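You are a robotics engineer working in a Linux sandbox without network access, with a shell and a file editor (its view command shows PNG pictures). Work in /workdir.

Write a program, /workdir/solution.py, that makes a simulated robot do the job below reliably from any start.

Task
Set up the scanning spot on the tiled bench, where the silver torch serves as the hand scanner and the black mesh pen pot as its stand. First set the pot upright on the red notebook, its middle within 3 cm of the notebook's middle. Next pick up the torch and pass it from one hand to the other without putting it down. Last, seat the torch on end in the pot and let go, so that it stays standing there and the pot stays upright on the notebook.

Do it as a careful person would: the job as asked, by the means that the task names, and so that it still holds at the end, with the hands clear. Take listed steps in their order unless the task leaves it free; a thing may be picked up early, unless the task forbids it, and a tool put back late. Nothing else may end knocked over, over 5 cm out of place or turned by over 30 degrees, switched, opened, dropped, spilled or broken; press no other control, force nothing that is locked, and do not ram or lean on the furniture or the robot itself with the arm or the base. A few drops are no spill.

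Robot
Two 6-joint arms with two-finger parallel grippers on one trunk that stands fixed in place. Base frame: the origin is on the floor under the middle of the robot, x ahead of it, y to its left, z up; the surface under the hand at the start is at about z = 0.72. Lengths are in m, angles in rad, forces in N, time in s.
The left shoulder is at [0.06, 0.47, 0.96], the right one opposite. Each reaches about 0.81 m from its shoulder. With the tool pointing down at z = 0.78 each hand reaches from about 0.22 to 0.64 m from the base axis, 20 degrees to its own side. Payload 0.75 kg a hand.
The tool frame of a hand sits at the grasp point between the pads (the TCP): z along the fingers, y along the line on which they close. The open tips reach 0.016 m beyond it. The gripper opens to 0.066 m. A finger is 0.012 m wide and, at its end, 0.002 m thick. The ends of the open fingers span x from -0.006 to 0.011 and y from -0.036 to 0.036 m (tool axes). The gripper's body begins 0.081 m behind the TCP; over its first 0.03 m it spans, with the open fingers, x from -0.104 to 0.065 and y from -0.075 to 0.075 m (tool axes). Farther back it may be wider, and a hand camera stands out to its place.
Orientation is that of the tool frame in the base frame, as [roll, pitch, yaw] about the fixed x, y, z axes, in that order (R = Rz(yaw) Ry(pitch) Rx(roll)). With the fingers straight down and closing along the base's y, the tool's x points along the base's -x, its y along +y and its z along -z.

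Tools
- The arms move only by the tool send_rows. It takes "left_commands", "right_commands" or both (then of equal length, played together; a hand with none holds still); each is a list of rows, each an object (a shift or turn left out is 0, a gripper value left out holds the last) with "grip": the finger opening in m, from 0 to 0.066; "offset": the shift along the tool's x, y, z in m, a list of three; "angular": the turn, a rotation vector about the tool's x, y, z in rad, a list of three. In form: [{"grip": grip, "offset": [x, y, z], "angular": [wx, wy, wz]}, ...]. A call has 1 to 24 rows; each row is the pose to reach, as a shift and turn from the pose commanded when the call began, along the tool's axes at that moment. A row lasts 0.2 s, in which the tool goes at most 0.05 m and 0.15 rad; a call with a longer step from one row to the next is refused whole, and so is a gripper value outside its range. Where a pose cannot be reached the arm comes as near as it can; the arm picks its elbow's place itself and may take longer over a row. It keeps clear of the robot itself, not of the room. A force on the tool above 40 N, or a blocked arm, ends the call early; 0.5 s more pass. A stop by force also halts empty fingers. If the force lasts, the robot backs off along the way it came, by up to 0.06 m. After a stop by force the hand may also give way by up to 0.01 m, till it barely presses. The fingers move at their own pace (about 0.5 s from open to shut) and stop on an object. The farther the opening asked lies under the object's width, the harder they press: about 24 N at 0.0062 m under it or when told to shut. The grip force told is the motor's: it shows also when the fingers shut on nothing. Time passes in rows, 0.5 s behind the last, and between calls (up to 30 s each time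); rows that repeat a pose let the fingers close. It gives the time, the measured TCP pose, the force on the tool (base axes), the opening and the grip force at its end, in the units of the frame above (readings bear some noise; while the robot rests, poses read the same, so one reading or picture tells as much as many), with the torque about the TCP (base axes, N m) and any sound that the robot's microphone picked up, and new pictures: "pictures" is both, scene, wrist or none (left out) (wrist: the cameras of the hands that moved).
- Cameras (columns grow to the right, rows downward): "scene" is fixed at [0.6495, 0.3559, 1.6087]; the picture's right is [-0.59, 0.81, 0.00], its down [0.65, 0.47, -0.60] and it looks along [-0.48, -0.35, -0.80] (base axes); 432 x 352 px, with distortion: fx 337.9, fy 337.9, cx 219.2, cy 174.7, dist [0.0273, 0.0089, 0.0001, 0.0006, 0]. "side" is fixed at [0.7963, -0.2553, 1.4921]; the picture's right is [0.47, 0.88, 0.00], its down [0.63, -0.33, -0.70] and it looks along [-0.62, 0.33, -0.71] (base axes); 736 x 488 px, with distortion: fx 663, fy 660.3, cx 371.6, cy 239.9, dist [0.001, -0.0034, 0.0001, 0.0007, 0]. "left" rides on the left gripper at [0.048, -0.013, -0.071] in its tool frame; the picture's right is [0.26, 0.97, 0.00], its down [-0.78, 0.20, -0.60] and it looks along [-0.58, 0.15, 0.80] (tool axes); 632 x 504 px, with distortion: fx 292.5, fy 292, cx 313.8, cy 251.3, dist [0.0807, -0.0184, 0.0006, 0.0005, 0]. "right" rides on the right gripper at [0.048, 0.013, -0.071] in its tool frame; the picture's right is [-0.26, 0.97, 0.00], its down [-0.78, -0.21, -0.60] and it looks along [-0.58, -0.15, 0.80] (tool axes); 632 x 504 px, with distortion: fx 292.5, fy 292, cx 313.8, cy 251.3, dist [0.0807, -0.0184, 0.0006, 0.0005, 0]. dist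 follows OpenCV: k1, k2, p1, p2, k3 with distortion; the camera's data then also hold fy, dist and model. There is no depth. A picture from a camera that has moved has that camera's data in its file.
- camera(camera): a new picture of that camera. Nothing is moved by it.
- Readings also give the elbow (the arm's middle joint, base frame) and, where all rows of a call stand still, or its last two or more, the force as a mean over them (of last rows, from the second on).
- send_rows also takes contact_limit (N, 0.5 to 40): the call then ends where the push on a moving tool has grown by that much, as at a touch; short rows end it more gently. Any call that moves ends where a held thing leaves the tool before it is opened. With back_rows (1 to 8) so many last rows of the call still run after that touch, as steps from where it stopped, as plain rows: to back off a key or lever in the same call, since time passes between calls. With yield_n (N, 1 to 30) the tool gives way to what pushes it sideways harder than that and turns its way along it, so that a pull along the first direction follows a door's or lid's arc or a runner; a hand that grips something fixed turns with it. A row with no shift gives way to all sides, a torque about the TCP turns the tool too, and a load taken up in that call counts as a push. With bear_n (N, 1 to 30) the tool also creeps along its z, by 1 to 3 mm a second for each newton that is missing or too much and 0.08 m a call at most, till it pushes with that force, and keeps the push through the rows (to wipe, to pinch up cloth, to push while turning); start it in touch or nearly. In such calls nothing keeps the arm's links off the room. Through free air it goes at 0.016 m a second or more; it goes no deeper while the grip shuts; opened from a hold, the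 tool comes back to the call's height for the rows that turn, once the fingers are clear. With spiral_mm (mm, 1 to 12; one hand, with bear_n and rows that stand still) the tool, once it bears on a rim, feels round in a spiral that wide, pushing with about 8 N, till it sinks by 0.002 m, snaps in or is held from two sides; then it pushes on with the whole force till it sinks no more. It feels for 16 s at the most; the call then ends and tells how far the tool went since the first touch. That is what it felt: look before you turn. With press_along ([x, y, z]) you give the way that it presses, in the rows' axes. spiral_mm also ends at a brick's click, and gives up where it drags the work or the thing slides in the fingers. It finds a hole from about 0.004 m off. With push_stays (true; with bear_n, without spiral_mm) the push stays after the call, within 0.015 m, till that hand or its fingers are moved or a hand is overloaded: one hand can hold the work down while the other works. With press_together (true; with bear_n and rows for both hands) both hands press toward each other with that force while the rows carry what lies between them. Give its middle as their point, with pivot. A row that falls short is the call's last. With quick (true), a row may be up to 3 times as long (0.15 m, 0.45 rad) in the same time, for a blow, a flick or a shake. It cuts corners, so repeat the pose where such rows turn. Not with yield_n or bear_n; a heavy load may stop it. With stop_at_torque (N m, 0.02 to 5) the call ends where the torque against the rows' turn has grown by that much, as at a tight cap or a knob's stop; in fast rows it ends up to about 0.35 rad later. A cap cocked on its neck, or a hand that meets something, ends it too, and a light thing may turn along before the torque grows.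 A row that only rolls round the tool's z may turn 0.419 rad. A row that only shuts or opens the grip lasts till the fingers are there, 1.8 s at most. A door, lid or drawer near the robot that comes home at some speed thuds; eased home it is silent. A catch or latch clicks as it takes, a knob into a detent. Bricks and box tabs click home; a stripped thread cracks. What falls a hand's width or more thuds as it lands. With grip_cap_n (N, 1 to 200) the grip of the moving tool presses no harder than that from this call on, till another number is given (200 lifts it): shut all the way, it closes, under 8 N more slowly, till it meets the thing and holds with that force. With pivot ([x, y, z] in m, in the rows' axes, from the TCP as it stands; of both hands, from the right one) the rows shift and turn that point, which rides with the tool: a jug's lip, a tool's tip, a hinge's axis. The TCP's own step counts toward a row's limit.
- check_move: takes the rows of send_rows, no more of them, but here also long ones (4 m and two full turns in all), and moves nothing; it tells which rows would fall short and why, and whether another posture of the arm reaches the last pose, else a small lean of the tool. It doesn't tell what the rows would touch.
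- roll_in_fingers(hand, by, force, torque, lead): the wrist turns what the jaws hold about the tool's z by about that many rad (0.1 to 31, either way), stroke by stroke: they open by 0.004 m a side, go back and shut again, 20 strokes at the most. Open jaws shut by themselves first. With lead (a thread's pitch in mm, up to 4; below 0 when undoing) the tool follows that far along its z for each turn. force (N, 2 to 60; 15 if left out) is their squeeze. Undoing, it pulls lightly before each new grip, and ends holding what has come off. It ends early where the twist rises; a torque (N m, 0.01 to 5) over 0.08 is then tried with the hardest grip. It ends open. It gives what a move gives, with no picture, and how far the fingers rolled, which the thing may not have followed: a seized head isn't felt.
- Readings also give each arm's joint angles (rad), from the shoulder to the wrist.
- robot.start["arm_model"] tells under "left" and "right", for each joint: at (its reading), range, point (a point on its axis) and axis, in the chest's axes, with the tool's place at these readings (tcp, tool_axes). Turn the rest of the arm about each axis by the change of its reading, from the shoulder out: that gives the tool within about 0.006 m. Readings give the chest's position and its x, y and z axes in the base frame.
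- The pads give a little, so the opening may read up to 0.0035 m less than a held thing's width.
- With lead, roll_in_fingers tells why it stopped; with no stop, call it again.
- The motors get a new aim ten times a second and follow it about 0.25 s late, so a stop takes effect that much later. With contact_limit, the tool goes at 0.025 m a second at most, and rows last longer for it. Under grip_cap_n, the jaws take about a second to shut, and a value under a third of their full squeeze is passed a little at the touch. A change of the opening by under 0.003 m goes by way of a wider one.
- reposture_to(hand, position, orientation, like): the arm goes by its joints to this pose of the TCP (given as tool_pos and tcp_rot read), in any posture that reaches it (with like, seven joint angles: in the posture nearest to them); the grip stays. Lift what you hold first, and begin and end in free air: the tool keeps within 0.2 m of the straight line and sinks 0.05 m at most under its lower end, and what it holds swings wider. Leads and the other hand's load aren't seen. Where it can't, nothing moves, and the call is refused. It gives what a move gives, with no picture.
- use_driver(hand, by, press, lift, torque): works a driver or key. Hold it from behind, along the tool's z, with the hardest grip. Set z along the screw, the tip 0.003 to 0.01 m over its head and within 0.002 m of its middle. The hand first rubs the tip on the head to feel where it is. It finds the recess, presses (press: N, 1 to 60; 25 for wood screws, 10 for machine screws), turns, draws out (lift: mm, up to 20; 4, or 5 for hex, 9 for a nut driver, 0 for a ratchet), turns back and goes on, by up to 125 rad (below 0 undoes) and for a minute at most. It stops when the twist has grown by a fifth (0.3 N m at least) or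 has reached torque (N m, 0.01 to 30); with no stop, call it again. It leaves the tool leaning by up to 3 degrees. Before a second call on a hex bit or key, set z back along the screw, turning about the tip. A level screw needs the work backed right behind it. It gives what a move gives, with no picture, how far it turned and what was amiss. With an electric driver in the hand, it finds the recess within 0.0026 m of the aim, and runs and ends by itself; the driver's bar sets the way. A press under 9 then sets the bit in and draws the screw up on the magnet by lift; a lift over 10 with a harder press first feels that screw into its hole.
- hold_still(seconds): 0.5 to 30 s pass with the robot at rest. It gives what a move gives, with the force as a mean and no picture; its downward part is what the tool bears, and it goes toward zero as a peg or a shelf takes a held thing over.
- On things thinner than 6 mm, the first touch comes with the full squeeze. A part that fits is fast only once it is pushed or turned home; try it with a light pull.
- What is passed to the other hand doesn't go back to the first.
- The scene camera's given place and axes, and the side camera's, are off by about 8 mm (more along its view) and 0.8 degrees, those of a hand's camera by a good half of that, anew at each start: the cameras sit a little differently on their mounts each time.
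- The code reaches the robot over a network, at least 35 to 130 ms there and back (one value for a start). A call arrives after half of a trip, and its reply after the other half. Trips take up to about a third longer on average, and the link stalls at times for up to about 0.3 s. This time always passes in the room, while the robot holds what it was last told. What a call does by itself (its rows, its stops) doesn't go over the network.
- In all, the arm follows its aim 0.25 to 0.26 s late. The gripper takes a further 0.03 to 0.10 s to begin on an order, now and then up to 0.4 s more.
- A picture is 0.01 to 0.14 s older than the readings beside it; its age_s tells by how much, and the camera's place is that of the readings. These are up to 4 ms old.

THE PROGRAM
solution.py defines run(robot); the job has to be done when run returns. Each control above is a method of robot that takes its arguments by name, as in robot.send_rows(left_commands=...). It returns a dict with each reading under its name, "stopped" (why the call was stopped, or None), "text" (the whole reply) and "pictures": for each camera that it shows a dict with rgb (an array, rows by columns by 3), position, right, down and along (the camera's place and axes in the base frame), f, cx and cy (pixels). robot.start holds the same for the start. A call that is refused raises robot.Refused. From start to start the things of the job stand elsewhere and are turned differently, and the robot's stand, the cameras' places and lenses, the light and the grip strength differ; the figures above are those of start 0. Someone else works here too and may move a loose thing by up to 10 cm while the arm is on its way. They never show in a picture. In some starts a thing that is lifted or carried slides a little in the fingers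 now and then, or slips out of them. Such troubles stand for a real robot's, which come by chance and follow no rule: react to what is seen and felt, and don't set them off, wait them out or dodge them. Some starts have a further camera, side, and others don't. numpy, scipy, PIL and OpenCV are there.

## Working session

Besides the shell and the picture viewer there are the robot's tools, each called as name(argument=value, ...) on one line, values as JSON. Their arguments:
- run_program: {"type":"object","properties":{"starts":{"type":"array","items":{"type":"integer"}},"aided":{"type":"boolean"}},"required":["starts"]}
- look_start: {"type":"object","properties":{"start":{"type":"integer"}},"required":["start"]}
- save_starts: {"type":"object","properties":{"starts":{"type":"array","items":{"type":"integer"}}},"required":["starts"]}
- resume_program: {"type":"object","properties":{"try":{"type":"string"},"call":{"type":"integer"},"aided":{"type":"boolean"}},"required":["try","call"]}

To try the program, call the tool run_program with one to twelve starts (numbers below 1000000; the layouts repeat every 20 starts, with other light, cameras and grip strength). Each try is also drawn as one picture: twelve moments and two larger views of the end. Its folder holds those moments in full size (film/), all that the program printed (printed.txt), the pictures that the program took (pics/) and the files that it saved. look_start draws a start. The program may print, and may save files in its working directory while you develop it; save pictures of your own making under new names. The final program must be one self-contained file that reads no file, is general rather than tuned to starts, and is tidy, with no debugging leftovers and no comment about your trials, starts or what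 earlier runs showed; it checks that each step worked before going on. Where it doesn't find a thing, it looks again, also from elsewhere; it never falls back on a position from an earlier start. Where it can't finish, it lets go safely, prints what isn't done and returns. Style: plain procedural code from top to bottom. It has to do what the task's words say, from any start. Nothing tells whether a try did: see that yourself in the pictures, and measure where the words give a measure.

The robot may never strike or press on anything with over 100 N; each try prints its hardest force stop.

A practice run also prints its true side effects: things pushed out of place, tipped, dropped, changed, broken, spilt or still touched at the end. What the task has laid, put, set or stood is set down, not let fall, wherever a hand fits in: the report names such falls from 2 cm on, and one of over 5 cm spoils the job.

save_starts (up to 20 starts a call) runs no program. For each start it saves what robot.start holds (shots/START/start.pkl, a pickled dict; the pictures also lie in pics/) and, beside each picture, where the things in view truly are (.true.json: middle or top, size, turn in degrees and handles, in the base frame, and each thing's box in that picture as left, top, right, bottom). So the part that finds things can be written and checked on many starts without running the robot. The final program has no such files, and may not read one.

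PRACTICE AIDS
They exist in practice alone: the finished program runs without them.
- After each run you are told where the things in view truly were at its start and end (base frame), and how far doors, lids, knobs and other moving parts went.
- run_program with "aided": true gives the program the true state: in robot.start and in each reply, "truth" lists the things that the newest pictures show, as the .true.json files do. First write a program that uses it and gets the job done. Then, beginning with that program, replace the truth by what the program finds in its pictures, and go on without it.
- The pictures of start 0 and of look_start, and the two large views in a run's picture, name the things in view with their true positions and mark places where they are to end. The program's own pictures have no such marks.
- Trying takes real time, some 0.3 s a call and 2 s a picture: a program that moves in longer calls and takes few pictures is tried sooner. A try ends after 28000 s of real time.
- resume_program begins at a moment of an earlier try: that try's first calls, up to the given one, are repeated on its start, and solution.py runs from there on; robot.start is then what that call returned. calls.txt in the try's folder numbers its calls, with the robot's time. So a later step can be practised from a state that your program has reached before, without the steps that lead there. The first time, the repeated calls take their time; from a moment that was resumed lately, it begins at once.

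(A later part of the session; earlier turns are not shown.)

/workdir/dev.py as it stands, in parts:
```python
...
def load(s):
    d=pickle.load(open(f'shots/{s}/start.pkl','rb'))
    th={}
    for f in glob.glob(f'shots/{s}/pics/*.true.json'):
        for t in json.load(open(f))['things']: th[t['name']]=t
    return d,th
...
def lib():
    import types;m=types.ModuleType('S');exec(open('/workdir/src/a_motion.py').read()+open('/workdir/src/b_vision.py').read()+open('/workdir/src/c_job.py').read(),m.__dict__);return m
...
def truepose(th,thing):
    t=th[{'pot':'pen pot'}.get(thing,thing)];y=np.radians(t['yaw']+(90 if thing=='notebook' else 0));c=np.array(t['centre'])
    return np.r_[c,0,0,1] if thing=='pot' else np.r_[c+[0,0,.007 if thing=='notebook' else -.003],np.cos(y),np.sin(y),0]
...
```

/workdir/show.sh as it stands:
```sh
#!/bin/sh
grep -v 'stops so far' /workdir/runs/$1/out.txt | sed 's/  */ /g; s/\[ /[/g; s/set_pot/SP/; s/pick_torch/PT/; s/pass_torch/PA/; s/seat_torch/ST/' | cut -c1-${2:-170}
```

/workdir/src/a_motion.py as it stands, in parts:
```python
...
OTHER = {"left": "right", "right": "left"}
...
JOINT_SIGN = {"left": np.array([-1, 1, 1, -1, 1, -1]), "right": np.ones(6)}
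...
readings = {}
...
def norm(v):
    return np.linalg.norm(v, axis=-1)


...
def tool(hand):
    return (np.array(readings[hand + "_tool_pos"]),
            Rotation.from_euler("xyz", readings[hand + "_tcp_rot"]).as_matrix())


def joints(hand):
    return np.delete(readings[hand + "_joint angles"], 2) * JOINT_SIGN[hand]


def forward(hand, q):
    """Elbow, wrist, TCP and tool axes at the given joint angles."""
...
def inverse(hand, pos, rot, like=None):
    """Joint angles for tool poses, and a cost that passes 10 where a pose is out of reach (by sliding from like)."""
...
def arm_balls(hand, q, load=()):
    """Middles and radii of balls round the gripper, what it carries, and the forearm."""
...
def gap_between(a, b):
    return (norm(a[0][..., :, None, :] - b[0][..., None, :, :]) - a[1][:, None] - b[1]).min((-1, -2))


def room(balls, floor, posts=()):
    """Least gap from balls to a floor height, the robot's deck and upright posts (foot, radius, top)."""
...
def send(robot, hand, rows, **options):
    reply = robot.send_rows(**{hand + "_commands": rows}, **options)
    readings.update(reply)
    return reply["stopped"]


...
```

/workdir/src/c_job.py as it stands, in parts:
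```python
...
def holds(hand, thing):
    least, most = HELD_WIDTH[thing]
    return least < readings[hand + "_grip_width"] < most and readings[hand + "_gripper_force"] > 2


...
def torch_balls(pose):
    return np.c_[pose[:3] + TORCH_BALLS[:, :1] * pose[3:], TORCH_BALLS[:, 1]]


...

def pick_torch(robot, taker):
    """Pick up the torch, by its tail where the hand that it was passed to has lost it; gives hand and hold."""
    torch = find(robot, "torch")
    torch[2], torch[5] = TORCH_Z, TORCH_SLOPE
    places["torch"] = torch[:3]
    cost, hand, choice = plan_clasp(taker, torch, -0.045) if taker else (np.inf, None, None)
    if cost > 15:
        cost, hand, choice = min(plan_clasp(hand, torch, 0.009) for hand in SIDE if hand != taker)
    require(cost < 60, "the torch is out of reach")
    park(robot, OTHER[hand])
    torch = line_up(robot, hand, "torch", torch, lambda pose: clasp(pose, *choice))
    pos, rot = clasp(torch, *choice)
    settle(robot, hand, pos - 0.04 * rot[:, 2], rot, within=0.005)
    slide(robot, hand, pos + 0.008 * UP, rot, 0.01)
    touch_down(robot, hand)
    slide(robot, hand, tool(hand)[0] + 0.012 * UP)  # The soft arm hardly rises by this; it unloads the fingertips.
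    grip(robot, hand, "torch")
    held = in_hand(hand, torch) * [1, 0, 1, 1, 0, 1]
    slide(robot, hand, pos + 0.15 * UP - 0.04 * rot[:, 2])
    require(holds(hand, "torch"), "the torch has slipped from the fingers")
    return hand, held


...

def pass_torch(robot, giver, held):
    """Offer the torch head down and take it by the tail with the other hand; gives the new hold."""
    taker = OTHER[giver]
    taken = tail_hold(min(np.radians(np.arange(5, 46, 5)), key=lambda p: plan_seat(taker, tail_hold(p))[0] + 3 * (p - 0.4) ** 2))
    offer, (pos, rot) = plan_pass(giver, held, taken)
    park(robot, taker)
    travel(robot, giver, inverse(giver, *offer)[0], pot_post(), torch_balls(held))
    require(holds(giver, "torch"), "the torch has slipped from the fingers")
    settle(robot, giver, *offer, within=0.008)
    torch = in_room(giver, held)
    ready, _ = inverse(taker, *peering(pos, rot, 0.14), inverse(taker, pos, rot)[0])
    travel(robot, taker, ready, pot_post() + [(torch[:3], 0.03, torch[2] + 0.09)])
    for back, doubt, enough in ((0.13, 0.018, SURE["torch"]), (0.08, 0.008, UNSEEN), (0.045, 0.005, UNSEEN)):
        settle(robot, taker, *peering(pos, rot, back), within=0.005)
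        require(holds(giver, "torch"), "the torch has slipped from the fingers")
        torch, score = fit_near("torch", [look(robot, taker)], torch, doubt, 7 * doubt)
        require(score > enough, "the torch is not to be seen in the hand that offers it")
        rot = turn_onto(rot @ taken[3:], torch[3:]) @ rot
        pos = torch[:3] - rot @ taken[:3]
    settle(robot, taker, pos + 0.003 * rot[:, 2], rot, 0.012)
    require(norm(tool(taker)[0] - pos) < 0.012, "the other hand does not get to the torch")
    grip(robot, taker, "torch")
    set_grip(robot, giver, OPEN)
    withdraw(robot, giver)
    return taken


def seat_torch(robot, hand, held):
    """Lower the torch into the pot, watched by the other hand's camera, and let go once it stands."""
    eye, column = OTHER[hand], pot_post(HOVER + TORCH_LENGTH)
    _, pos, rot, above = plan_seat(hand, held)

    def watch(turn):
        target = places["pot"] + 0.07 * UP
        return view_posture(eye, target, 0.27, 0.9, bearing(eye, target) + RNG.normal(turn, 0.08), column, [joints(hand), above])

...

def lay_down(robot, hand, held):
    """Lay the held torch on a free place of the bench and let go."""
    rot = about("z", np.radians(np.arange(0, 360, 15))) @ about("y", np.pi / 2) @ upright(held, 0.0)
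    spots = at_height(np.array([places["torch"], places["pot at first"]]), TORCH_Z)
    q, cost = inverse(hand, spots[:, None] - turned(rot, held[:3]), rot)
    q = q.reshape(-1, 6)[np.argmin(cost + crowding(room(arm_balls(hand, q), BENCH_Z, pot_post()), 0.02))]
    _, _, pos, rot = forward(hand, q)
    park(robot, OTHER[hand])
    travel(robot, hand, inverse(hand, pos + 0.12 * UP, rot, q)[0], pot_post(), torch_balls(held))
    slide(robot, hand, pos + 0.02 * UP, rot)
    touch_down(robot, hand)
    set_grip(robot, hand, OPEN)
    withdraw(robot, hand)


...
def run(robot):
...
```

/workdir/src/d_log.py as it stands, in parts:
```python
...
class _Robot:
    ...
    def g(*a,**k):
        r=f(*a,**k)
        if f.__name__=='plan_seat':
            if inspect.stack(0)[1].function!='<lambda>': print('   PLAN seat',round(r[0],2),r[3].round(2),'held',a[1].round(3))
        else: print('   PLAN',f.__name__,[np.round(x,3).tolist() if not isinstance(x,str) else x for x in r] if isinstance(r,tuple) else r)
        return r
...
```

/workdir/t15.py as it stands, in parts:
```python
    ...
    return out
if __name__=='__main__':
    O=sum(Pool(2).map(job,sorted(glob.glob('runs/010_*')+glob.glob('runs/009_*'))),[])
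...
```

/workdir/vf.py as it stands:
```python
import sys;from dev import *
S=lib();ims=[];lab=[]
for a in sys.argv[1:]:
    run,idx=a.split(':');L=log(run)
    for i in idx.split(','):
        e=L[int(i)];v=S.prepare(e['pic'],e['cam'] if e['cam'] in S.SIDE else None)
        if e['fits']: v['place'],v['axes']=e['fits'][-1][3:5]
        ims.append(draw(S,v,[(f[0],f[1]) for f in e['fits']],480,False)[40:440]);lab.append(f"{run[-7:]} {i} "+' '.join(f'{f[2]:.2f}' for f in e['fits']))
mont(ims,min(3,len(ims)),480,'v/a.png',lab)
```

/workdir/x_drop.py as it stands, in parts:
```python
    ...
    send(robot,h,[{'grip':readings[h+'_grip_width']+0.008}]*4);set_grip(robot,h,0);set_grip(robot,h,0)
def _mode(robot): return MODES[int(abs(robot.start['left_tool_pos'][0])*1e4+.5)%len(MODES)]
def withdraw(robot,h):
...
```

run_program(starts=[67,68,69,70,71,72], aided=true)

```text
start 67: the program ran to its end; ended at 186 s after 120 calls; force stops 0; side effects: none; picture: runs/016_start67/film.png
truly, at the start (base frame, m): pen pot middle [0.424, -0.123, 0.769], turned -58.0 degrees; notebook middle [0.47, 0.059, 0.726], turned -99.0 degrees; torch middle [0.441, 0.236, 0.742], turned 33.0 degrees; low wooden cupboard middle [1.197, -0.912, 0.95], turned -90.0 degrees; marker pen middle [0.48, 0.386, 0.729], turned 0.0 degrees
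truly, at the end (base frame, m): pen pot middle [0.458, 0.048, 0.782], turned -97.0 degrees; notebook middle [0.47, 0.059, 0.726], turned -99.0 degrees; torch middle [0.454, 0.056, 0.819], turned -76.0 degrees; low wooden cupboard middle [1.197, -0.912, 0.95], turned -90.0 degrees; marker pen middle [0.48, 0.386, 0.729], turned 0.0 degrees; first lid wing of the open box middle [0.523, 0.594, 0.819], turned to 6.0 degrees (shut 90.0, open 0.0); first side wall of the open box middle [0.465, 0.608, 0.748], turned to 90.0 degrees (shut 90.0, open 0.0); lid of the open box middle [0.525, 0.68, 0.823], turned to -8.0 degrees (shut 90.0, open -10.0)
truly, parts that move: first lid wing of the open box turns from 90 (shut) to 0 (open) degrees: 6 at the start, 6 to 6 on the way, 6 at the end; first side wall of the open box turns from 90 (shut) to 0 (open) degrees: 90 at the start, 90 to 90 on the way, 90 at the end; lid of the open box turns from 90 (shut) to -10 (open) degrees: -8 at the start, -8 to -8 on the way, -8 at the end; rim fold of the open box turns from 90 (shut) to 0 (open) degrees: 90 at the start, 90 to 90 on the way, 90 at the end; locking flap of the open box turns from 90 (shut) to 0 (open) degrees: 90 at the start, 90 to 90 on the way, 90 at the end; front wall of the open box turns from 90 (shut) to 0 (open) degrees: 90 at the start, 90 to 90 on the way, 90 at the end; back wall of the open box turns from 90 (shut) to 0 (open) degrees: 90 at the start, 90 to 90 on the way, 90 at the end
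Done.

start 68: the program ran to its end; ended at 162 s after 105 calls; force stops 0; side effects: none; picture: runs/016_start68/film.png
truly, at the start (base frame, m): pen pot middle [0.494, -0.249, 0.769], turned 143.0 degrees; notebook middle [0.41, 0.075, 0.726], turned 30.0 degrees; torch middle [0.493, 0.291, 0.742], turned -150.0 degrees; low wooden cupboard middle [1.147, -0.962, 0.95], turned -90.0 degrees
truly, at the end (base frame, m): pen pot middle [0.396, 0.075, 0.782], turned -146.0 degrees; notebook middle [0.41, 0.075, 0.726], turned 30.0 degrees; torch middle [0.396, 0.077, 0.819], turned -59.0 degrees; low wooden cupboard middle [1.147, -0.962, 0.95], turned -90.0 degrees; first lid wing of the open box middle [0.473, 0.544, 0.819], turned to 6.0 degrees (shut 90.0, open 0.0); tuck flap of the open box middle [0.483, 0.63, 0.884], turned to 4.0 degrees (shut 90.0, open 0.0); marker pen middle [0.43, 0.379, 0.729], turned 0.0 degrees; lid of the open box middle [0.475, 0.63, 0.823], turned to -8.0 degrees (shut 90.0, open -10.0); first side wall of the open box middle [0.415, 0.558, 0.748], turned to 90.0 degrees (shut 90.0, open 0.0); rim fold of the open box middle [0.364, 0.63, 0.775], turned to 90.0 degrees (shut 90.0, open 0.0)
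truly, parts that move: first lid wing of the open box turns from 90 (shut) to 0 (open) degrees: 6 at the start, 6 to 6 on the way, 6 at the end; tuck flap of the open box turns from 90 (shut) to 0 (open) degrees: 4 at the start, 4 to 4 on the way, 4 at the end; lid of the open box turns from 90 (shut) to -10 (open) degrees: -8 at the start, -8 to -8 on the way, -8 at the end; first side wall of the open box turns from 90 (shut) to 0 (open) degrees: 90 at the start, 90 to 90 on the way, 90 at the end; rim fold of the open box turns from 90 (shut) to 0 (open) degrees: 90 at the start, 90 to 90 on the way, 90 at the end; locking flap of the open box turns from 90 (shut) to 0 (open) degrees: 90 at the start, 90 to 90 on the way, 90 at the end; front wall of the open box turns from 90 (shut) to 0 (open) degrees: 90 at the start, 90 to 90 on the way, 90 at the end; back wall of the open box turns from 90 (shut) to 0 (open) degrees: 90 at the start, 90 to 90 on the way, 90 at the end
Done.

start 69: the program ran to its end; ended at 163 s after 103 calls; force stops 0; side effects: none; picture: runs/016_start69/film.png
truly, at the start (base frame, m): pen pot middle [0.317, 0.052, 0.769], turned -166.0 degrees; notebook middle [0.328, 0.242, 0.726], turned -62.0 degrees; torch middle [0.336, 0.443, 0.742], turned -153.0 degrees; low wooden cupboard middle [1.047, -0.662, 0.95], turned -90.0 degrees; marker pen middle [0.33, 0.546, 0.729], turned 0.0 degrees
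truly, at the end (base frame, m): pen pot middle [0.338, 0.23, 0.782], turned -147.0 degrees; notebook middle [0.328, 0.242, 0.726], turned -62.0 degrees; torch middle [0.34, 0.235, 0.819], turned -45.0 degrees; low wooden cupboard middle [1.047, -0.662, 0.95], turned -90.0 degrees; marker pen middle [0.33, 0.546, 0.729], turned 0.0 degrees; upper wooden drawer middle [0.722, -0.659, 1.063], slid to 0.0 (shut 0.0, open 0.28)
truly, parts that move: upper wooden drawer slides from 0 (shut) to 280 (open) mm: 0 at the start, 0 to 0 on the way, 0 at the end; first lid wing of the open box turns from 90 (shut) to 0 (open) degrees: 6 at the start, 6 to 6 on the way, 6 at the end; first side wall of the open box turns from 90 (shut) to 0 (open) degrees: 90 at the start, 90 to 90 on the way, 90 at the end
Done.

start 70: the program ran to its end; ended at 144 s after 97 calls; force stops 0; side effects: none; picture: runs/016_start70/film.png
truly, at the start (base frame, m): pen pot middle [0.327, -0.155, 0.769], turned -128.0 degrees; notebook middle [0.338, 0.033, 0.726], turned 107.0 degrees; torch middle [0.342, 0.35, 0.742], turned -100.0 degrees; low wooden cupboard middle [1.047, -0.862, 0.95], turned -90.0 degrees; marker pen middle [0.33, 0.461, 0.729], turned 0.0 degrees
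truly, at the end (base frame, m): pen pot middle [0.339, 0.05, 0.782], turned -112.0 degrees; notebook middle [0.338, 0.033, 0.726], turned 107.0 degrees; torch middle [0.334, 0.056, 0.819], turned -84.0 degrees; low wooden cupboard middle [1.047, -0.862, 0.95], turned -90.0 degrees; marker pen middle [0.33, 0.461, 0.729], turned 0.0 degrees; first lid wing of the open box middle [0.373, 0.644, 0.819], turned to 6.0 degrees (shut 90.0, open 0.0); tuck flap of the open box middle [0.383, 0.73, 0.884], turned to 4.0 degrees (shut 90.0, open 0.0)
truly, parts that move: first lid wing of the open box turns from 90 (shut) to 0 (open) degrees: 6 at the start, 6 to 6 on the way, 6 at the end; tuck flap of the open box turns from 90 (shut) to 0 (open) degrees: 4 at the start, 4 to 4 on the way, 4 at the end; first side wall of the open box turns from 90 (shut) to 0 (open) degrees: 90 at the start, 90 to 90 on the way, 90 at the end; lid of the open box turns from 90 (shut) to -10 (open) degrees: -8 at the start, -8 to -8 on the way, -8 at the end; rim fold of the open box turns from 90 (shut) to 0 (open) degrees: 90 at the start, 90 to 90 on the way, 90 at the end; locking flap of the open box turns from 90 (shut) to 0 (open) degrees: 90 at the start, 90 to 90 on the way, 90 at the end; front wall of the open box turns from 90 (shut) to 0 (open) degrees: 90 at the start, 90 to 90 on the way, 90 at the end; back wall of the open box turns from 90 (shut) to 0 (open) degrees: 90 at the start, 90 to 90 on the way, 90 at the end
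Done.

start 71: the program ran to its end; ended at 165 s after 103 calls; force stops 0; side effects: none; picture: runs/016_start71/film.png
truly, at the start (base frame, m): pen pot middle [0.308, -0.213, 0.769], turned 74.0 degrees; notebook middle [0.386, 0.016, 0.726], turned -127.0 degrees; torch middle [0.527, 0.151, 0.742], turned -154.0 degrees; low wooden cupboard middle [0.202, -1.208, 0.95], turned -135.0 degrees; striped cushion middle [0.547, -0.344, 0.75]
truly, at the end (base frame, m): pen pot middle [0.386, 0.028, 0.782], turned 78.0 degrees; notebook middle [0.386, 0.016, 0.726], turned -127.0 degrees; torch middle [0.383, 0.033, 0.819], turned -80.0 degrees; low wooden cupboard middle [0.202, -1.208, 0.95], turned -135.0 degrees; striped cushion middle [0.547, -0.344, 0.75]; marker pen middle [0.624, 0.228, 0.729], turned -45.0 degrees
truly, parts that move: first lid wing of the open box turns from 90 (shut) to 0 (open) degrees: 6 at the start, 6 to 6 on the way, 6 at the end; first side wall of the open box turns from 90 (shut) to 0 (open) degrees: 90 at the start, 90 to 90 on the way, 90 at the end; tuck flap of the open box turns from 90 (shut) to 0 (open) degrees: 4 at the start, 4 to 4 on the way, 4 at the end; first back ear of the open box turns from 90 (shut) to 0 (open) degrees: 90 at the start, 90 to 90 on the way, 90 at the end; lid of the open box turns from 90 (shut) to -10 (open) degrees: -8 at the start, -8 to -8 on the way, -8 at the end; rim fold of the open box turns from 90 (shut) to 0 (open) degrees: 90 at the start, 90 to 90 on the way, 90 at the end; first front ear of the open box turns from 90 (shut) to 0 (open) degrees: 90 at the start, 90 to 90 on the way, 90 at the end; locking flap of the open box turns from 90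 (shut) to 0 (open) degrees: 90 at the start, 90 to 90 on the way, 90 at the end
Done.

start 72: the program ran to its end; ended at 169 s after 107 calls; force stops 0; side effects: none; picture: runs/016_start72/film.png
truly, at the start (base frame, m): pen pot middle [0.316, -0.152, 0.769], turned 89.0 degrees; notebook middle [0.415, 0.11, 0.726], turned 83.0 degrees; torch middle [0.434, 0.291, 0.742], turned 17.0 degrees; low wooden cupboard middle [1.097, -0.912, 0.95], turned -90.0 degrees; marker pen middle [0.38, 0.379, 0.729], turned 0.0 degrees
truly, at the end (base frame, m): pen pot middle [0.413, 0.106, 0.782], turned 119.0 degrees; notebook middle [0.415, 0.11, 0.726], turned 83.0 degrees; torch middle [0.414, 0.112, 0.819], turned -82.0 degrees; low wooden cupboard middle [1.097, -0.912, 0.95], turned -90.0 degrees; marker pen middle [0.38, 0.379, 0.729], turned 0.0 degrees
truly, parts that move: first lid wing of the open box turns from 90 (shut) to 0 (open) degrees: 6 at the start, 6 to 6 on the way, 6 at the end; first side wall of the open box turns from 90 (shut) to 0 (open) degrees: 90 at the start, 90 to 90 on the way, 90 at the end; rim fold of the open box turns from 90 (shut) to 0 (open) degrees: 90 at the start, 90 to 90 on the way, 90 at the end
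Done.
```

run_program(starts=[73,74,75,76,77,78], aided=true)

```text
start 73: the program ran to its end; ended at 146 s after 95 calls; force stops 0; side effects: none; picture: runs/017_start73/film.png
truly, at the start (base frame, m): pen pot middle [0.351, -0.161, 0.769], turned -127.0 degrees; notebook middle [0.467, -0.035, 0.726], turned 42.0 degrees; torch middle [0.583, 0.065, 0.742], turned 147.0 degrees; low wooden cupboard middle [0.237, -1.244, 0.95], turned -135.0 degrees
truly, at the end (base frame, m): pen pot middle [0.506, -0.023, 0.782], turned -116.0 degrees; notebook middle [0.468, -0.035, 0.726], turned 42.0 degrees; torch middle [0.507, -0.022, 0.819], turned -73.0 degrees; low wooden cupboard middle [0.237, -1.244, 0.95], turned -135.0 degrees; striped cushion middle [0.582, -0.38, 0.75]
truly, parts that move: first lid wing of the open box turns from 90 (shut) to 0 (open) degrees: 6 at the start, 6 to 6 on the way, 6 at the end; first side wall of the open box turns from 90 (shut) to 0 (open) degrees: 90 at the start, 90 to 90 on the way, 90 at the end; first back ear of the open box turns from 90 (shut) to 0 (open) degrees: 90 at the start, 90 to 90 on the way, 90 at the end; lid of the open box turns from 90 (shut) to -10 (open) degrees: -8 at the start, -8 to -8 on the way, -8 at the end; rim fold of the open box turns from 90 (shut) to 0 (open) degrees: 90 at the start, 90 to 90 on the way, 90 at the end; tuck flap of the open box turns from 90 (shut) to 0 (open) degrees: 4 at the start, 4 to 4 on the way, 4 at the end; locking flap of the open box turns from 90 (shut) to 0 (open) degrees: 90 at the start, 90 to 90 on the way, 90 at the end; front wall of the open box turns from 90 (shut) to 0 (open) degrees: 90 at the start, 90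 to 90 on the way, 90 at the end
Not done: setting the pot on the notebook.

start 74: the program ran to its end; ended at 183 s after 121 calls; force stops 0; side effects: none; picture: runs/017_start74/film.png
truly, at the start (base frame, m): pen pot middle [0.327, -0.144, 0.769], turned -146.0 degrees; notebook middle [0.483, 0.097, 0.726], turned 116.0 degrees; torch middle [0.631, 0.243, 0.742], turned 101.0 degrees; low wooden cupboard middle [0.237, -1.173, 0.95], turned -135.0 degrees
truly, at the end (base frame, m): pen pot middle [0.476, 0.102, 0.782], turned -129.0 degrees; notebook middle [0.483, 0.097, 0.726], turned 116.0 degrees; torch middle [0.479, 0.095, 0.819], turned -48.0 degrees; low wooden cupboard middle [0.237, -1.173, 0.95], turned -135.0 degrees; striped cushion middle [0.582, -0.309, 0.75]; marker pen middle [0.677, 0.356, 0.729], turned -45.0 degrees
truly, parts that move: first lid wing of the open box turns from 90 (shut) to 0 (open) degrees: 6 at the start, 6 to 6 on the way, 6 at the end; first side wall of the open box turns from 90 (shut) to 0 (open) degrees: 90 at the start, 90 to 90 on the way, 90 at the end; first front ear of the open box turns from 90 (shut) to 0 (open) degrees: 90 at the start, 90 to 90 on the way, 90 at the end; first back ear of the open box turns from 90 (shut) to 0 (open) degrees: 90 at the start, 90 to 90 on the way, 90 at the end; rim fold of the open box turns from 90 (shut) to 0 (open) degrees: 90 at the start, 90 to 90 on the way, 90 at the end; lid of the open box turns from 90 (shut) to -10 (open) degrees: -8 at the start, -8 to -8 on the way, -8 at the end; front wall of the open box turns from 90 (shut) to 0 (open) degrees: 90 at the start, 90 to 90 on the way, 90 at the end; locking flap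 of the open box turns from 90 (shut) to 0 (open) degrees: 90 at the start, 90 to 90 on the way, 90 at the end
Trying again: the pot is not where it was.
Done.

start 75: the program ran to its end; ended at 171 s after 104 calls; force stops 0; side effects: none; picture: runs/017_start75/film.png
truly, at the start (base frame, m): pen pot middle [0.317, -0.293, 0.769], turned 21.0 degrees; notebook middle [0.489, -0.003, 0.726], turned 165.0 degrees; torch middle [0.708, 0.161, 0.742], turned 139.0 degrees; low wooden cupboard middle [0.272, -1.208, 0.95], turned -135.0 degrees; striped cushion middle [0.618, -0.344, 0.75]
truly, at the end (base frame, m): pen pot middle [0.49, 0.005, 0.782], turned 22.0 degrees; notebook middle [0.489, -0.003, 0.726], turned 165.0 degrees; torch middle [0.488, 0.01, 0.819], turned -83.0 degrees; low wooden cupboard middle [0.272, -1.208, 0.95], turned -135.0 degrees; striped cushion middle [0.618, -0.344, 0.75]
truly, parts that move: first front ear of the fourth blank turns from 90 (shut) to 0 (open) degrees: 0 at the start, 0 to 0 on the way, 0 at the end; first front ear of the second blank turns from 90 (shut) to 0 (open) degrees: 0 at the start, 0 to 0 on the way, 0 at the end; first lid wing of the open box turns from 90 (shut) to 0 (open) degrees: 6 at the start, 6 to 6 on the way, 6 at the end; first side wall of the open box turns from 90 (shut) to 0 (open) degrees: 90 at the start, 90 to 90 on the way, 90 at the end; lid of the open box turns from 90 (shut) to -10 (open) degrees: -8 at the start, -8 to -8 on the way, -8 at the end; rim fold of the open box turns from 90 (shut) to 0 (open) degrees: 90 at the start, 90 to 90 on the way, 90 at the end; locking flap of the open box turns from 90 (shut) to 0 (open) degrees: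 90 at the start, 90 to 90 on the way, 90 at the end; front wall of the open box turns from 90 (shut) to 0 (open) degrees: 90 at the start, 90 to 90 on the way, 90 at the end
Done.

start 76: the program ran to its end; ended at 143 s after 95 calls; force stops 0; side effects: none; picture: runs/017_start76/film.png
truly, at the start (base frame, m): pen pot middle [0.351, -0.195, 0.769], turned 52.0 degrees; notebook middle [0.375, 0.107, 0.726], turned 87.0 degrees; torch middle [0.488, 0.318, 0.742], turned -90.0 degrees; low wooden cupboard middle [1.097, -0.912, 0.95], turned -90.0 degrees; marker pen middle [0.38, 0.419, 0.729], turned 0.0 degrees
truly, at the end (base frame, m): pen pot middle [0.381, 0.112, 0.782], turned 77.0 degrees; notebook middle [0.375, 0.107, 0.726], turned 87.0 degrees; torch middle [0.376, 0.115, 0.819], turned -55.0 degrees; low wooden cupboard middle [1.097, -0.912, 0.95], turned -90.0 degrees; marker pen middle [0.38, 0.419, 0.729], turned 0.0 degrees; first side wall of the open box middle [0.365, 0.608, 0.748], turned to 90.0 degrees (shut 90.0, open 0.0)
truly, parts that move: first side wall of the open box turns from 90 (shut) to 0 (open) degrees: 90 at the start, 90 to 90 on the way, 90 at the end; rim fold of the open box turns from 90 (shut) to 0 (open) degrees: 90 at the start, 90 to 90 on the way, 90 at the end; locking flap of the open box turns from 90 (shut) to 0 (open) degrees: 90 at the start, 90 to 90 on the way, 90 at the end; first lid wing of the open box turns from 90 (shut) to 0 (open) degrees: 6 at the start, 6 to 6 on the way, 6 at the end; back wall of the open box turns from 90 (shut) to 0 (open) degrees: 90 at the start, 90 to 90 on the way, 90 at the end; first back ear of the open box turns from 90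 (shut) to 0 (open) degrees: 90 at the start, 90 to 90 on the way, 90 at the end; lid of the open box turns from 90 (shut) to -10 (open) degrees: -8 at the start, -8 to -8 on the way, -8 at the end; front wall of the open box turns from 90 (shut) to 0 (open) degrees: 90 at the start, 90 to 90 on the way, 90 at the end
Done.

start 77: the program ran to its end; ended at 171 s after 106 calls; force stops 0; side effects: none; picture: runs/017_start77/film.png
truly, at the start (base frame, m): pen pot middle [0.326, -0.168, 0.769], turned -113.0 degrees; notebook middle [0.349, 0.132, 0.726], turned -82.0 degrees; torch middle [0.299, 0.383, 0.742], turned -110.0 degrees; low wooden cupboard middle [1.047, -0.712, 0.95], turned -90.0 degrees; marker pen middle [0.33, 0.493, 0.729], turned 0.0 degrees
truly, at the end (base frame, m): pen pot middle [0.338, 0.13, 0.782], turned -124.0 degrees; notebook middle [0.349, 0.132, 0.726], turned -82.0 degrees; torch middle [0.335, 0.134, 0.819], turned -78.0 degrees; low wooden cupboard middle [1.047, -0.712, 0.95], turned -90.0 degrees; marker pen middle [0.33, 0.493, 0.729], turned 0.0 degrees
Done.

start 78: the program ran to its end; ended at 174 s after 116 calls; force stops 0; side effects: none; picture: runs/017_start78/film.png
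truly, at the start (base frame, m): pen pot middle [0.234, -0.31, 0.769], turned 126.0 degrees; notebook middle [0.417, -0.016, 0.726], turned -126.0 degrees; torch middle [0.545, 0.074, 0.742], turned 139.0 degrees; low wooden cupboard middle [0.272, -1.208, 0.95], turned -135.0 degrees; striped cushion middle [0.618, -0.344, 0.75]
truly, at the end (base frame, m): pen pot middle [0.421, -0.009, 0.782], turned 139.0 degrees; notebook middle [0.417, -0.015, 0.726], turned -126.0 degrees; torch middle [0.416, 0.0, 0.819], turned -93.0 degrees; low wooden cupboard middle [0.272, -1.208, 0.95], turned -135.0 degrees; striped cushion middle [0.618, -0.344, 0.75]
truly, parts that move: first lid wing of the open box turns from 90 (shut) to 0 (open) degrees: 6 at the start, 6 to 6 on the way, 6 at the end; first side wall of the open box turns from 90 (shut) to 0 (open) degrees: 90 at the start, 90 to 90 on the way, 90 at the end
Trying again: the torch is not to be seen in the hand that offers it.
Done.
```

```bash
cd /workdir && ./show.sh 017_start73 120 | grep -A40 'PA>grip' | head -32; ./show.sh 017_start73 | grep 'PLAN pot_off'; echo; ./show.sh 017_start78 120 | grep 'PA torch'; python vf.py 017_start78:$(./show.sh 017_start78 | grep 'PA torch' | sed 's/.*#//; s/ .*//' | head -3 | paste -sd,)
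```

```text
 99.3 PA>grip rows r [400 -106 1031] g25.1 F[-8 -4 3] p[480 -33 782]t0 t[396 -104 980]t82 
 100.7 PA rows l [375 -122 961] g66.1 F[1 -1 -6] p[480 -33 782]t0 t[396 -104 980]t83 
 102.3 PA>withdraw rows l [341 -64 942] g66.1 F[7 -13 -12] p[480 -33 782]t0 t[396 -104 980]t83 
 PLAN seat 0.06 [0.81 0.38 1.82 -0. -0.46 0. ] held [0.051 0. 0.009 0.985 0. 0.174]
 104.6 ST>travel repo l [475 39 847] g65.3 F[-8 6 11] p[493 -6 792]t19 t[396 -104 980]t83 
 106.7 ST>travel repo l [466 100 932] g65.7 F[-1 -1 -7] p[506 -23 782]t0 t[397 -104 979]t83 
 109.2 ST>travel repo r [475 -33 1022] g25.1 F[-11 -12 -1] p[506 -23 782]t0 t[475 -36 969]t94 
 110.5 ST>settle rows r [478 -28 1009] g25.1 F[0 -1 4] p[506 -23 782]t0 t[479 -30 955]t93 
 FIT #18 left ST>look_by_pot pot 0.50 [500 -11 767] [-0.03 -0.04 1. ] err [-6 12 -15]
 113.0 ST>travel repo l [418 138 904] g65.7 F[14 -10 -1] p[506 -23 782]t0 t[479 -30 954]t93 
 114.5 ST>travel repo l [372 49 927] g65.7 F[9 -14 -3] p[506 -23 782]t0 t[479 -30 954]t93 
 FIT #19 left ST>look_by_pot pot 0.55 [509 -24 784] [-0.07 -0.03 1. ] err [3 -1 2]
 FIT #19 left ST>look_by_pot torch 0.44 [451 -40 958] [0.04 0.02 -1. ] err [-28 -10 4]
 PLAN seat 10.3 [0.79 0.46 1.68 -0.07 -0.35 0.08] held [0.054 0.011 -0.018 0.978 -0.017 0.21 ]
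 117.8 ST>settle rows r [502 -17 980] g25.1 F[-14 -12 0] p[506 -23 782]t0 t[502 -20 927]t94 
 118.9 ST>settle rows r [504 -17 980] g25.1 F[-10 -11 -2] p[506 -23 782]t0 t[503 -20 927]t94 
 119.9 ST>settle rows r [505 -17 981] g25.1 F[-9 -10 1] p[506 -23 782]t0 t[504 -20 928]t94 
 FIT #20 left ST>look_by_pot pot 0.44 [509 -24 784] [-0.07 -0.02 1. ] err [3 -1 2]
 122.7 ST rows r [508 -14 954] g25.1 F[2 3 5] p[506 -23 782]t0 t[508 -16 900]t93 
 125.5 ST rows r [506 -19 878] g25.1 F[-2 -4 5] p[506 -23 782]t0 t[506 -23 825]t94 
 127.7 ST>touch_down rows r [506 -19 872] g25.1 F[-8 -8 9] p[506 -23 782]t0 t[506 -22 819]t93 
 129.9 ST>touch_down rows r [507 -18 872] g25.1 F[-8 -7 8] p[506 -23 782]t0 t[506 -21 819]t93 
 132.1 ST rows r [507 -18 872] g65.7 F[0 0 -1] p[506 -23 782]t0 t[507 -22 819]t93 
 133.7 ST>withdraw rows r [454 -71 876] g65.7 F[10 10 -11] p[506 -23 782]t0 t[507 -22 819]t93 
 136.0 ST>park>travel repo r [503 -189 1041] g65.7 F[1 2 -10] p[506 -23 782]t0 t[507 -22 819]t93 
 138.1 ST>park>travel repo r [406 -343 1087] g65.7 F[2 1 -8] p[506 -23 782]t0 t[507 -22 819]t93 
 139.6 torch_stands>look_at>travel repo l [381 23 979] g65.7 F[-11 17 -4] p[506 -23 782]t0 t[507 -22 819]t93 
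 FIT #21 left torch_stands>look_at pot 0.55 [518 -15 787] [-0.08 -0.04 1. ] err [12 8 5]
 FIT #21 left torch_stands>look_at torch 0.37 [516 -19 828] [0.19 0.02 -0.98] err [9 3 9]
 142.8 pot_offset>look_at>travel repo l [386 96 982] g65.7 F[11 -14 2] p[506 -23 782]t0 t[507 -22 819]t93 
 FIT #22 left pot_offset>look_at notebook 0.84 [477 -14 726] [0.65 -0.76 -0.02] err [9 21 0]
 FIT #22 left pot_offset>look_at pot 0.47 [513 -11 775] [-0.05 -0.05 1. ] err [7 12 -7]
 PLAN pot_offset [0.01 -0.002 -0. ]
 PLAN pot_offset [0.01 -0.002 -0. ]
 PLAN pot_offset [0.037 0.005 -0. ]

 FIT #16 right PA torch 0.32 [310 -181 1064] [-0.21 -0.25 -0.95] err [33 -13 16]
 FIT #17 right PA torch 0.52 [346 -159 975] [0.1 0.06 -0.99] err [40 -12 17]
 FIT #18 right PA torch 0.41 [342 -162 974] [0.09 0.06 -0.99] err [36 -15 15]
 FIT #19 right PA torch 0.43 [339 -160 974] [0.08 0.09 -0.99] err [33 -13 14]
```

View /workdir/v/a.png

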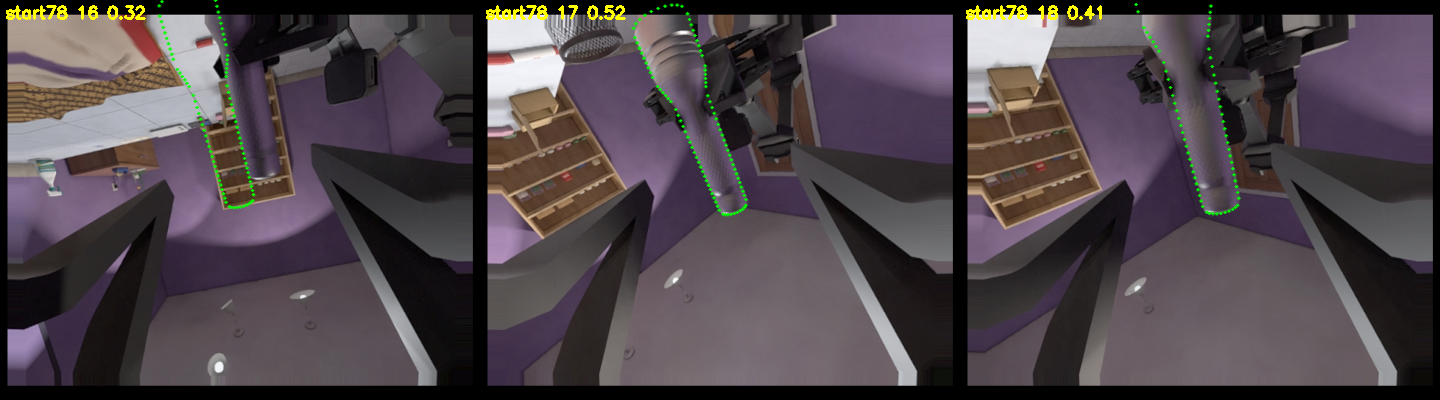

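```bash
cd /workdir && grep -h 'pass_torch torch' runs/01[567]*/out.txt | awk '{printf "%s ", $6}'; echo; cat > sim.py <<'E'
from dev import *
import sys,collections,io,contextlib
from multiprocessing import Pool
from scipy.spatial.transform import Rotation as R
def one(seed):
    S=lib();S.RNG=np.random.default_rng(seed);rng=np.random.default_rng(seed);d,th=load(seed%20)
    T={k:truepose(th,k) for k in('pot','notebook','torch')};T['torch'][5]=.05
    if seed>=20:
        k=['pot','torch'][seed//20%2]
        for _ in range(99):
            c=T[k][:3]+np.r_[rng.uniform(-.07,.07,2),0]
            if S.norm((c-T['notebook'][:3])[:2])>.17 and .27<c[0]<.72: T[k][:3]=c;break
        a=rng.uniform(0,7);T['torch'][3:5]=np.cos(a),np.sin(a)
    S.readings.update(d);Q={h:S.joints(h) for h in S.SIDE};G={h:.066 for h in S.SIDE};H={};W={};info={}
    def rd():
        r={'stopped':None}
        for h in Q:
            _,_,p,m=S.forward(h,Q[h]);r.update({h+'_tool_pos':p,h+'_tcp_rot':R.from_matrix(m).as_euler('xyz'),h+'_joint angles':np.insert(Q[h]*S.JOINT_SIGN[h],2,0),h+'_grip_width':G[h],h+'_gripper_force':20*(G[h]<.04)})
        return r
    def tag():
        f=sys._getframe();n=[]
        while f: n.append(f.f_code.co_name);f=f.f_back
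        return '>'.join(x for x in n[::-1] if x in('set_pot','pick_torch','pass_torch','seat_torch','torch_stands','park','travel','withdraw','line_up','pot_offset','find','lay_down'))
    def put(h,q,t):
        Q[h]=q;_,_,p,m=S.forward(h,q);o=S.OTHER[h];load=[[0,s*(G[h]/2+.004),z,.012] for s in(1,-1) for z in(.005,-.018)]
        if h in H:
            k,x=H[h];T[k]=np.r_[p+m@x[:3],m@x[3:]]
            if k=='torch': load+=list(S.torch_balls(x))
        b=S.arm_balls(h,q,load);g={'arm':S.gap_between(S.arm_balls(h,q,load[:4]),S.arm_balls(o,Q[o],[[0,0,-.01,.025]])),'floor':(S.arm_balls(h,q)[0][:,2]-S.arm_balls(h,q)[1]).min()-.72 if 'travel' not in t else (b[0][:,2]-b[1]).min()-.78,'deck':S.room(b,0)}
        if 'travel' in t or not t.startswith(('set_pot','seat_torch')): g['pot']=(np.hypot(np.maximum(S.norm((b[0]-T['pot'][:3])[:,:2])-.04,0),np.maximum(b[0][:,2]-T['pot'][2]-.049,0))-b[1]).min()
        if 'travel' in t and H.get(h,[0])[0]!='torch': tb=S.torch_balls(T['torch']);g['torch']=S.gap_between(b,(tb[:,:3],tb[:,3]))
        for k,v in g.items(): W[t,k]=min(W.get((t,k),9),v)
    class Rob:
        start=d
        class Refused(Exception): pass
        def reposture_to(s,hand,position,orientation,like):
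            a=Q[hand];b=np.delete(like,2)*S.JOINT_SIGN[hand];t=tag();info['n']=info.get('n',0)+1
            for u in np.linspace(0,1,20): put(hand,a+u*(b-a),t)
            return rd()
        def send_rows(s,bear_n=0,press_along=0,**k):
            h=list(k)[0][:-9];_,_,p,m=S.forward(h,Q[h]);t=tag()
            for r in k[h+'_commands']:
                if 'offset' in r:
                    q=S.inverse(h,p+m@r['offset'],m@R.from_rotvec(r['angular']).as_matrix())[0];f=q.copy();f[4]*=-1;f[[3,5]]=(q[[3,5]])%(2*np.pi)-np.pi
                    q=min((q,f),key=lambda x:S.norm(x-Q[h]));W[t,'q5']=min(W.get((t,'q5'),9),abs(q[4])/5);W[t,'lim']=min(W.get((t,'lim'),9),np.minimum(q-S.JOINT_LOW,S.JOINT_HIGH-q).min()+.02);put(h,q,t)
                if 'grip' in r:
                    G[h]=r['grip'];H.pop(h,0)
                    if not r['grip']:
                        n=min(('pot','torch'),key=lambda n:S.norm(T[n][:3]-p));H[h]=n,np.r_[(T[n][:3]-p)@m,T[n][3:]@m];G[h]={'pot':.004,'torch':.026}[n]
                        if 'pass' in t: info['pass']=T[n].round(2)
            if bear_n: put(h,S.inverse(h,p-[0,0,.012],m,Q[h])[0],t)
            return rd()
    S.look=lambda r,c:dict(place=np.array([.3,0,1.1]),axes=np.eye(3));S.fit_lens=lambda *a:np.zeros(3)
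    S.fit_resting=S.fit_near=lambda thing,*a,**k:(T[thing].copy(),.9)
    o=io.StringIO()
    with contextlib.redirect_stdout(o): S.run(Rob())
    return W,o.getvalue(),info
if __name__=='__main__':
    N=int(sys.argv[1]);O=Pool(2).map(one,range(N));A=collections.defaultdict(list)
    for i,(W,o,_) in enumerate(O):
        if o!='Done.\n': print(i,o[:100].replace('\n','|'),o[-20:].strip())
        for k,v in W.items(): A[k].append((round(v*1000),i))
    for k,v in sorted(A.items()):
        v.sort()
        if v[0][0]<(35 if k[1] not in('q5','lim') else 20): print(*k,' '.join(f'{a}@{b}' for a,b in v[:4]),'med',v[len(v)//2][0])
    P=np.array([o[2]['pass'] for o in O if 'pass' in o[2]]);print('repos',np.mean([o[2]['n'] for o in O]),'pass z',np.percentile(P[:,2],[0,50,90,100]),'x',np.percentile(P[:,0],[0,10,50]))
E
time OMP_NUM_THREADS=1 python sim.py 60
```

```text
0.54 0.42 0.40 0.50 0.42 0.42 0.44 0.40 0.40 0.46 0.41 0.41 0.49 0.40 0.36 0.50 0.43 0.41 0.46 0.43 0.38 0.47 0.46 0.40 0.54 0.44 0.41 0.51 0.42 0.38 0.58 0.47 0.43 0.45 0.44 0.39 0.51 0.42 0.42 0.45 0.37 0.34 0.42 0.37 0.39 0.50 0.41 0.40 0.51 0.41 0.41 0.32 0.52 0.41 0.43 
0 Trying again: the pot is not on the middle of the notebook.|Trying again: the pot is not where it wa e torch in the pot.
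1 Trying again: the pot is not to be seen where it was set.|Trying again: the pot is not to be seen wh e torch in the pot.
2 Trying again: the pot is not on the middle of the notebook.|Trying again: the pot is not where it wa e torch in the pot.
3 Trying again: the pot is not on the middle of the notebook.|Trying again: the pot is not where it wa e torch in the pot.
4 Trying again: the pot is not on the middle of the notebook.|Trying again: the pot is not where it wa e torch in the pot.
5 Trying again: the pot is not on the middle of the notebook.|Trying again: the pot is not where it wa e torch in the pot.
6 Trying again: the pot is not on the middle of the notebook.|Trying again: the pot is not where it wa e torch in the pot.
7 Trying again: the pot is not on the middle of the notebook.|Trying again: the pot is not where it wa e torch in the pot.
8 Trying again: the pot is not on the middle of the notebook.|Trying again: the pot is not where it wa e torch in the pot.
9 Trying again: the pot is not on the middle of the notebook.|Trying again: the pot is not where it wa e torch in the pot.
10 Trying again: the pot is not to be seen where it was set.|Trying again: the pot is not to be seen wh e torch in the pot.
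11 Trying again: the pot is not to be seen where it was set.|Trying again: the pot is not to be seen wh e torch in the pot.
12 Trying again: the pot is not on the middle of the notebook.|Trying again: the pot is not where it wa e torch in the pot.
13 Trying again: the pot is not on the middle of the notebook.|Trying again: the pot is not where it wa e torch in the pot.
14 Trying again: the pot is not on the middle of the notebook.|Trying again: the pot is not where it wa e torch in the pot.
15 Trying again: the pot is not on the middle of the notebook.|Trying again: the pot is not where it wa e torch in the pot.
16 Trying again: the pot is not on the middle of the notebook.|Trying again: the pot is not where it wa e torch in the pot.
17 Trying again: the pot is not on the middle of the notebook.|Trying again: the pot is not where it wa e torch in the pot.
18 Trying again: the pot is not on the middle of the notebook.|Trying again: the pot is not where it wa e torch in the pot.
19 Trying again: the pot is not to be seen where it was set.|Trying again: the pot is not to be seen wh e torch in the pot.
20 Trying again: the pot is not on the middle of the notebook.|Trying again: the pot is not where it wa e torch in the pot.
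21 Trying again: the pot is not to be seen where it was set.|Trying again: the pot is not to be seen wh e torch in the pot.
22 Trying again: the pot is not on the middle of the notebook.|Trying again: the pot is not where it wa e torch in the pot.
23 Trying again: the pot is not on the middle of the notebook.|Trying again: the pot is not where it wa e torch in the pot.
24 Trying again: the pot is not on the middle of the notebook.|Trying again: the pot is not where it wa e torch in the pot.
25 Trying again: the pot is not on the middle of the notebook.|Trying again: the pot is not where it wa e torch in the pot.
26 Trying again: the pot is not on the middle of the notebook.|Trying again: the pot is not where it wa e torch in the pot.
27 Trying again: the pot is not on the middle of the notebook.|Trying again: the pot is not where it wa e torch in the pot.
28 Trying again: the pot is not on the middle of the notebook.|Trying again: the pot is not where it wa e torch in the pot.
29 Trying again: the pot is not on the middle of the notebook.|Trying again: the pot is not where it wa e torch in the pot.
30 Trying again: the pot is not to be seen where it was set.|Trying again: the pot is not to be seen wh e torch in the pot.
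31 Trying again: the pot is not to be seen where it was set.|Trying again: the pot is not to be seen wh e torch in the pot.
32 Trying again: the pot is not on the middle of the notebook.|Trying again: the pot is not where it wa e torch in the pot.
33 Trying again: the pot is not on the middle of the notebook.|Trying again: the pot is not where it wa e torch in the pot.
34 Trying again: the pot is not on the middle of the notebook.|Trying again: the pot is not where it wa e torch in the pot.
35 Trying again: the pot is not on the middle of the notebook.|Trying again: the pot is not where it wa e torch in the pot.
36 Trying again: the pot is not on the middle of the notebook.|Trying again: the pot is not where it wa e torch in the pot.
37 Trying again: the pot is not on the middle of the notebook.|Trying again: the pot is not where it wa e torch in the pot.
38 Trying again: the pot is not on the middle of the notebook.|Trying again: the pot is not where it wa e torch in the pot.
39 Trying again: the pot is not to be seen where it was set.|Trying again: the pot is not to be seen wh e torch in the pot.
40 Trying again: the pot is not on the middle of the notebook.|Trying again: the pot is not where it wa e torch in the pot.
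41 Trying again: the pot is not to be seen where it was set.|Trying again: the pot is not to be seen wh e torch in the pot.
42 Trying again: the pot is not on the middle of the notebook.|Trying again: the pot is not where it wa e torch in the pot.
43 Trying again: the pot is not on the middle of the notebook.|Trying again: the pot is not where it wa e torch in the pot.
44 Trying again: the pot is not on the middle of the notebook.|Trying again: the pot is not where it wa e torch in the pot.
45 Trying again: the pot is not on the middle of the notebook.|Trying again: the pot is not where it wa e torch in the pot.
46 Trying again: the pot is not on the middle of the notebook.|Trying again: the pot is not where it wa e torch in the pot.
47 Trying again: the pot is not on the middle of the notebook.|Trying again: the pot is not where it wa e torch in the pot.
48 Trying again: the pot is not on the middle of the notebook.|Trying again: the pot is not where it wa e torch in the pot.
49 Trying again: the pot is not on the middle of the notebook.|Trying again: the pot is not where it wa e torch in the pot.
50 Trying again: the pot is not to be seen where it was set.|Trying again: the pot is not to be seen wh e torch in the pot.
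51 Trying again: the pot is not to be seen where it was set.|Trying again: the pot is not to be seen wh e torch in the pot.
52 Trying again: the pot is not on the middle of the notebook.|Trying again: the pot is not where it wa e torch in the pot.
53 Trying again: the pot is not on the middle of the notebook.|Trying again: the pot is not where it wa e torch in the pot.
54 Trying again: the pot is not on the middle of the notebook.|Trying again: the pot is not where it wa e torch in the pot.
55 Trying again: the pot is not on the middle of the notebook.|Trying again: the pot is not where it wa e torch in the pot.
56 Trying again: the pot is not on the middle of the notebook.|Trying again: the pot is not where it wa e torch in the pot.
57 Trying again: the pot is not on the middle of the notebook.|Trying again: the pot is not where it wa e torch in the pot.
58 Trying again: the pot is not to be seen where it was set.|Trying again: the pot is not to be seen wh e torch in the pot.
59 Trying again: the pot is not to be seen where it was set.|Trying again: the pot is not to be seen wh e torch in the pot.
lay_down deck 17@59 21@58 22@50 54@19 med 57
lay_down floor -19@1 -19@10 -19@19 -19@21 med -19
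lay_down pot 24@10 24@30 26@50 92@1 med 99
lay_down>travel deck 24@59 28@58 29@50 58@19 med 61
lay_down>withdraw floor -2@1 -2@10 -2@19 -2@21 med -2
lay_down>withdraw pot 27@10 27@30 31@50 92@1 med 92
pass_torch arm -24@31 -11@51 -10@11 -10@58 med -5
pass_torch>withdraw arm -15@31 -14@19 2@59 16@1 med 18
pick_torch deck 30@1 31@30 41@41 61@50 med 170
pick_torch floor -53@31 -37@39 -37@58 -34@59 med -29
seat_torch>travel arm -11@31 6@19 11@59 18@1 med 29
seat_torch>travel floor -8@39 5@59 28@19 59@30 med 61
seat_torch>travel torch -22@58 -21@39 -12@31 -6@11 med 0
set_pot arm 32@1 32@21 32@41 38@10 med 112
set_pot deck -2@17 -2@37 -2@57 4@16 med 42
set_pot floor -112@46 -105@12 -105@14 -105@32 med -91
set_pot lim -292@47 -281@16 -281@36 -281@56 med -240
set_pot>find>park>travel arm 24@16 24@36 24@56 65@13 med 146
set_pot>park>travel arm 32@1 32@21 32@41 38@10 med 125
set_pot>park>travel floor -97@46 -95@12 -95@14 -95@32 med -89
set_pot>park>travel torch -27@52 -17@34 -15@54 -5@32 med 109
torch_stands>park>travel floor -39@1 -39@10 -39@19 -39@21 med -39
repos 77.35 pass z [0.93 0.94 0.97 0.99] x [0.28  0.312 0.32 ]
real	6m19.411s
user	10m36.731s
sys	1m24.561s
```

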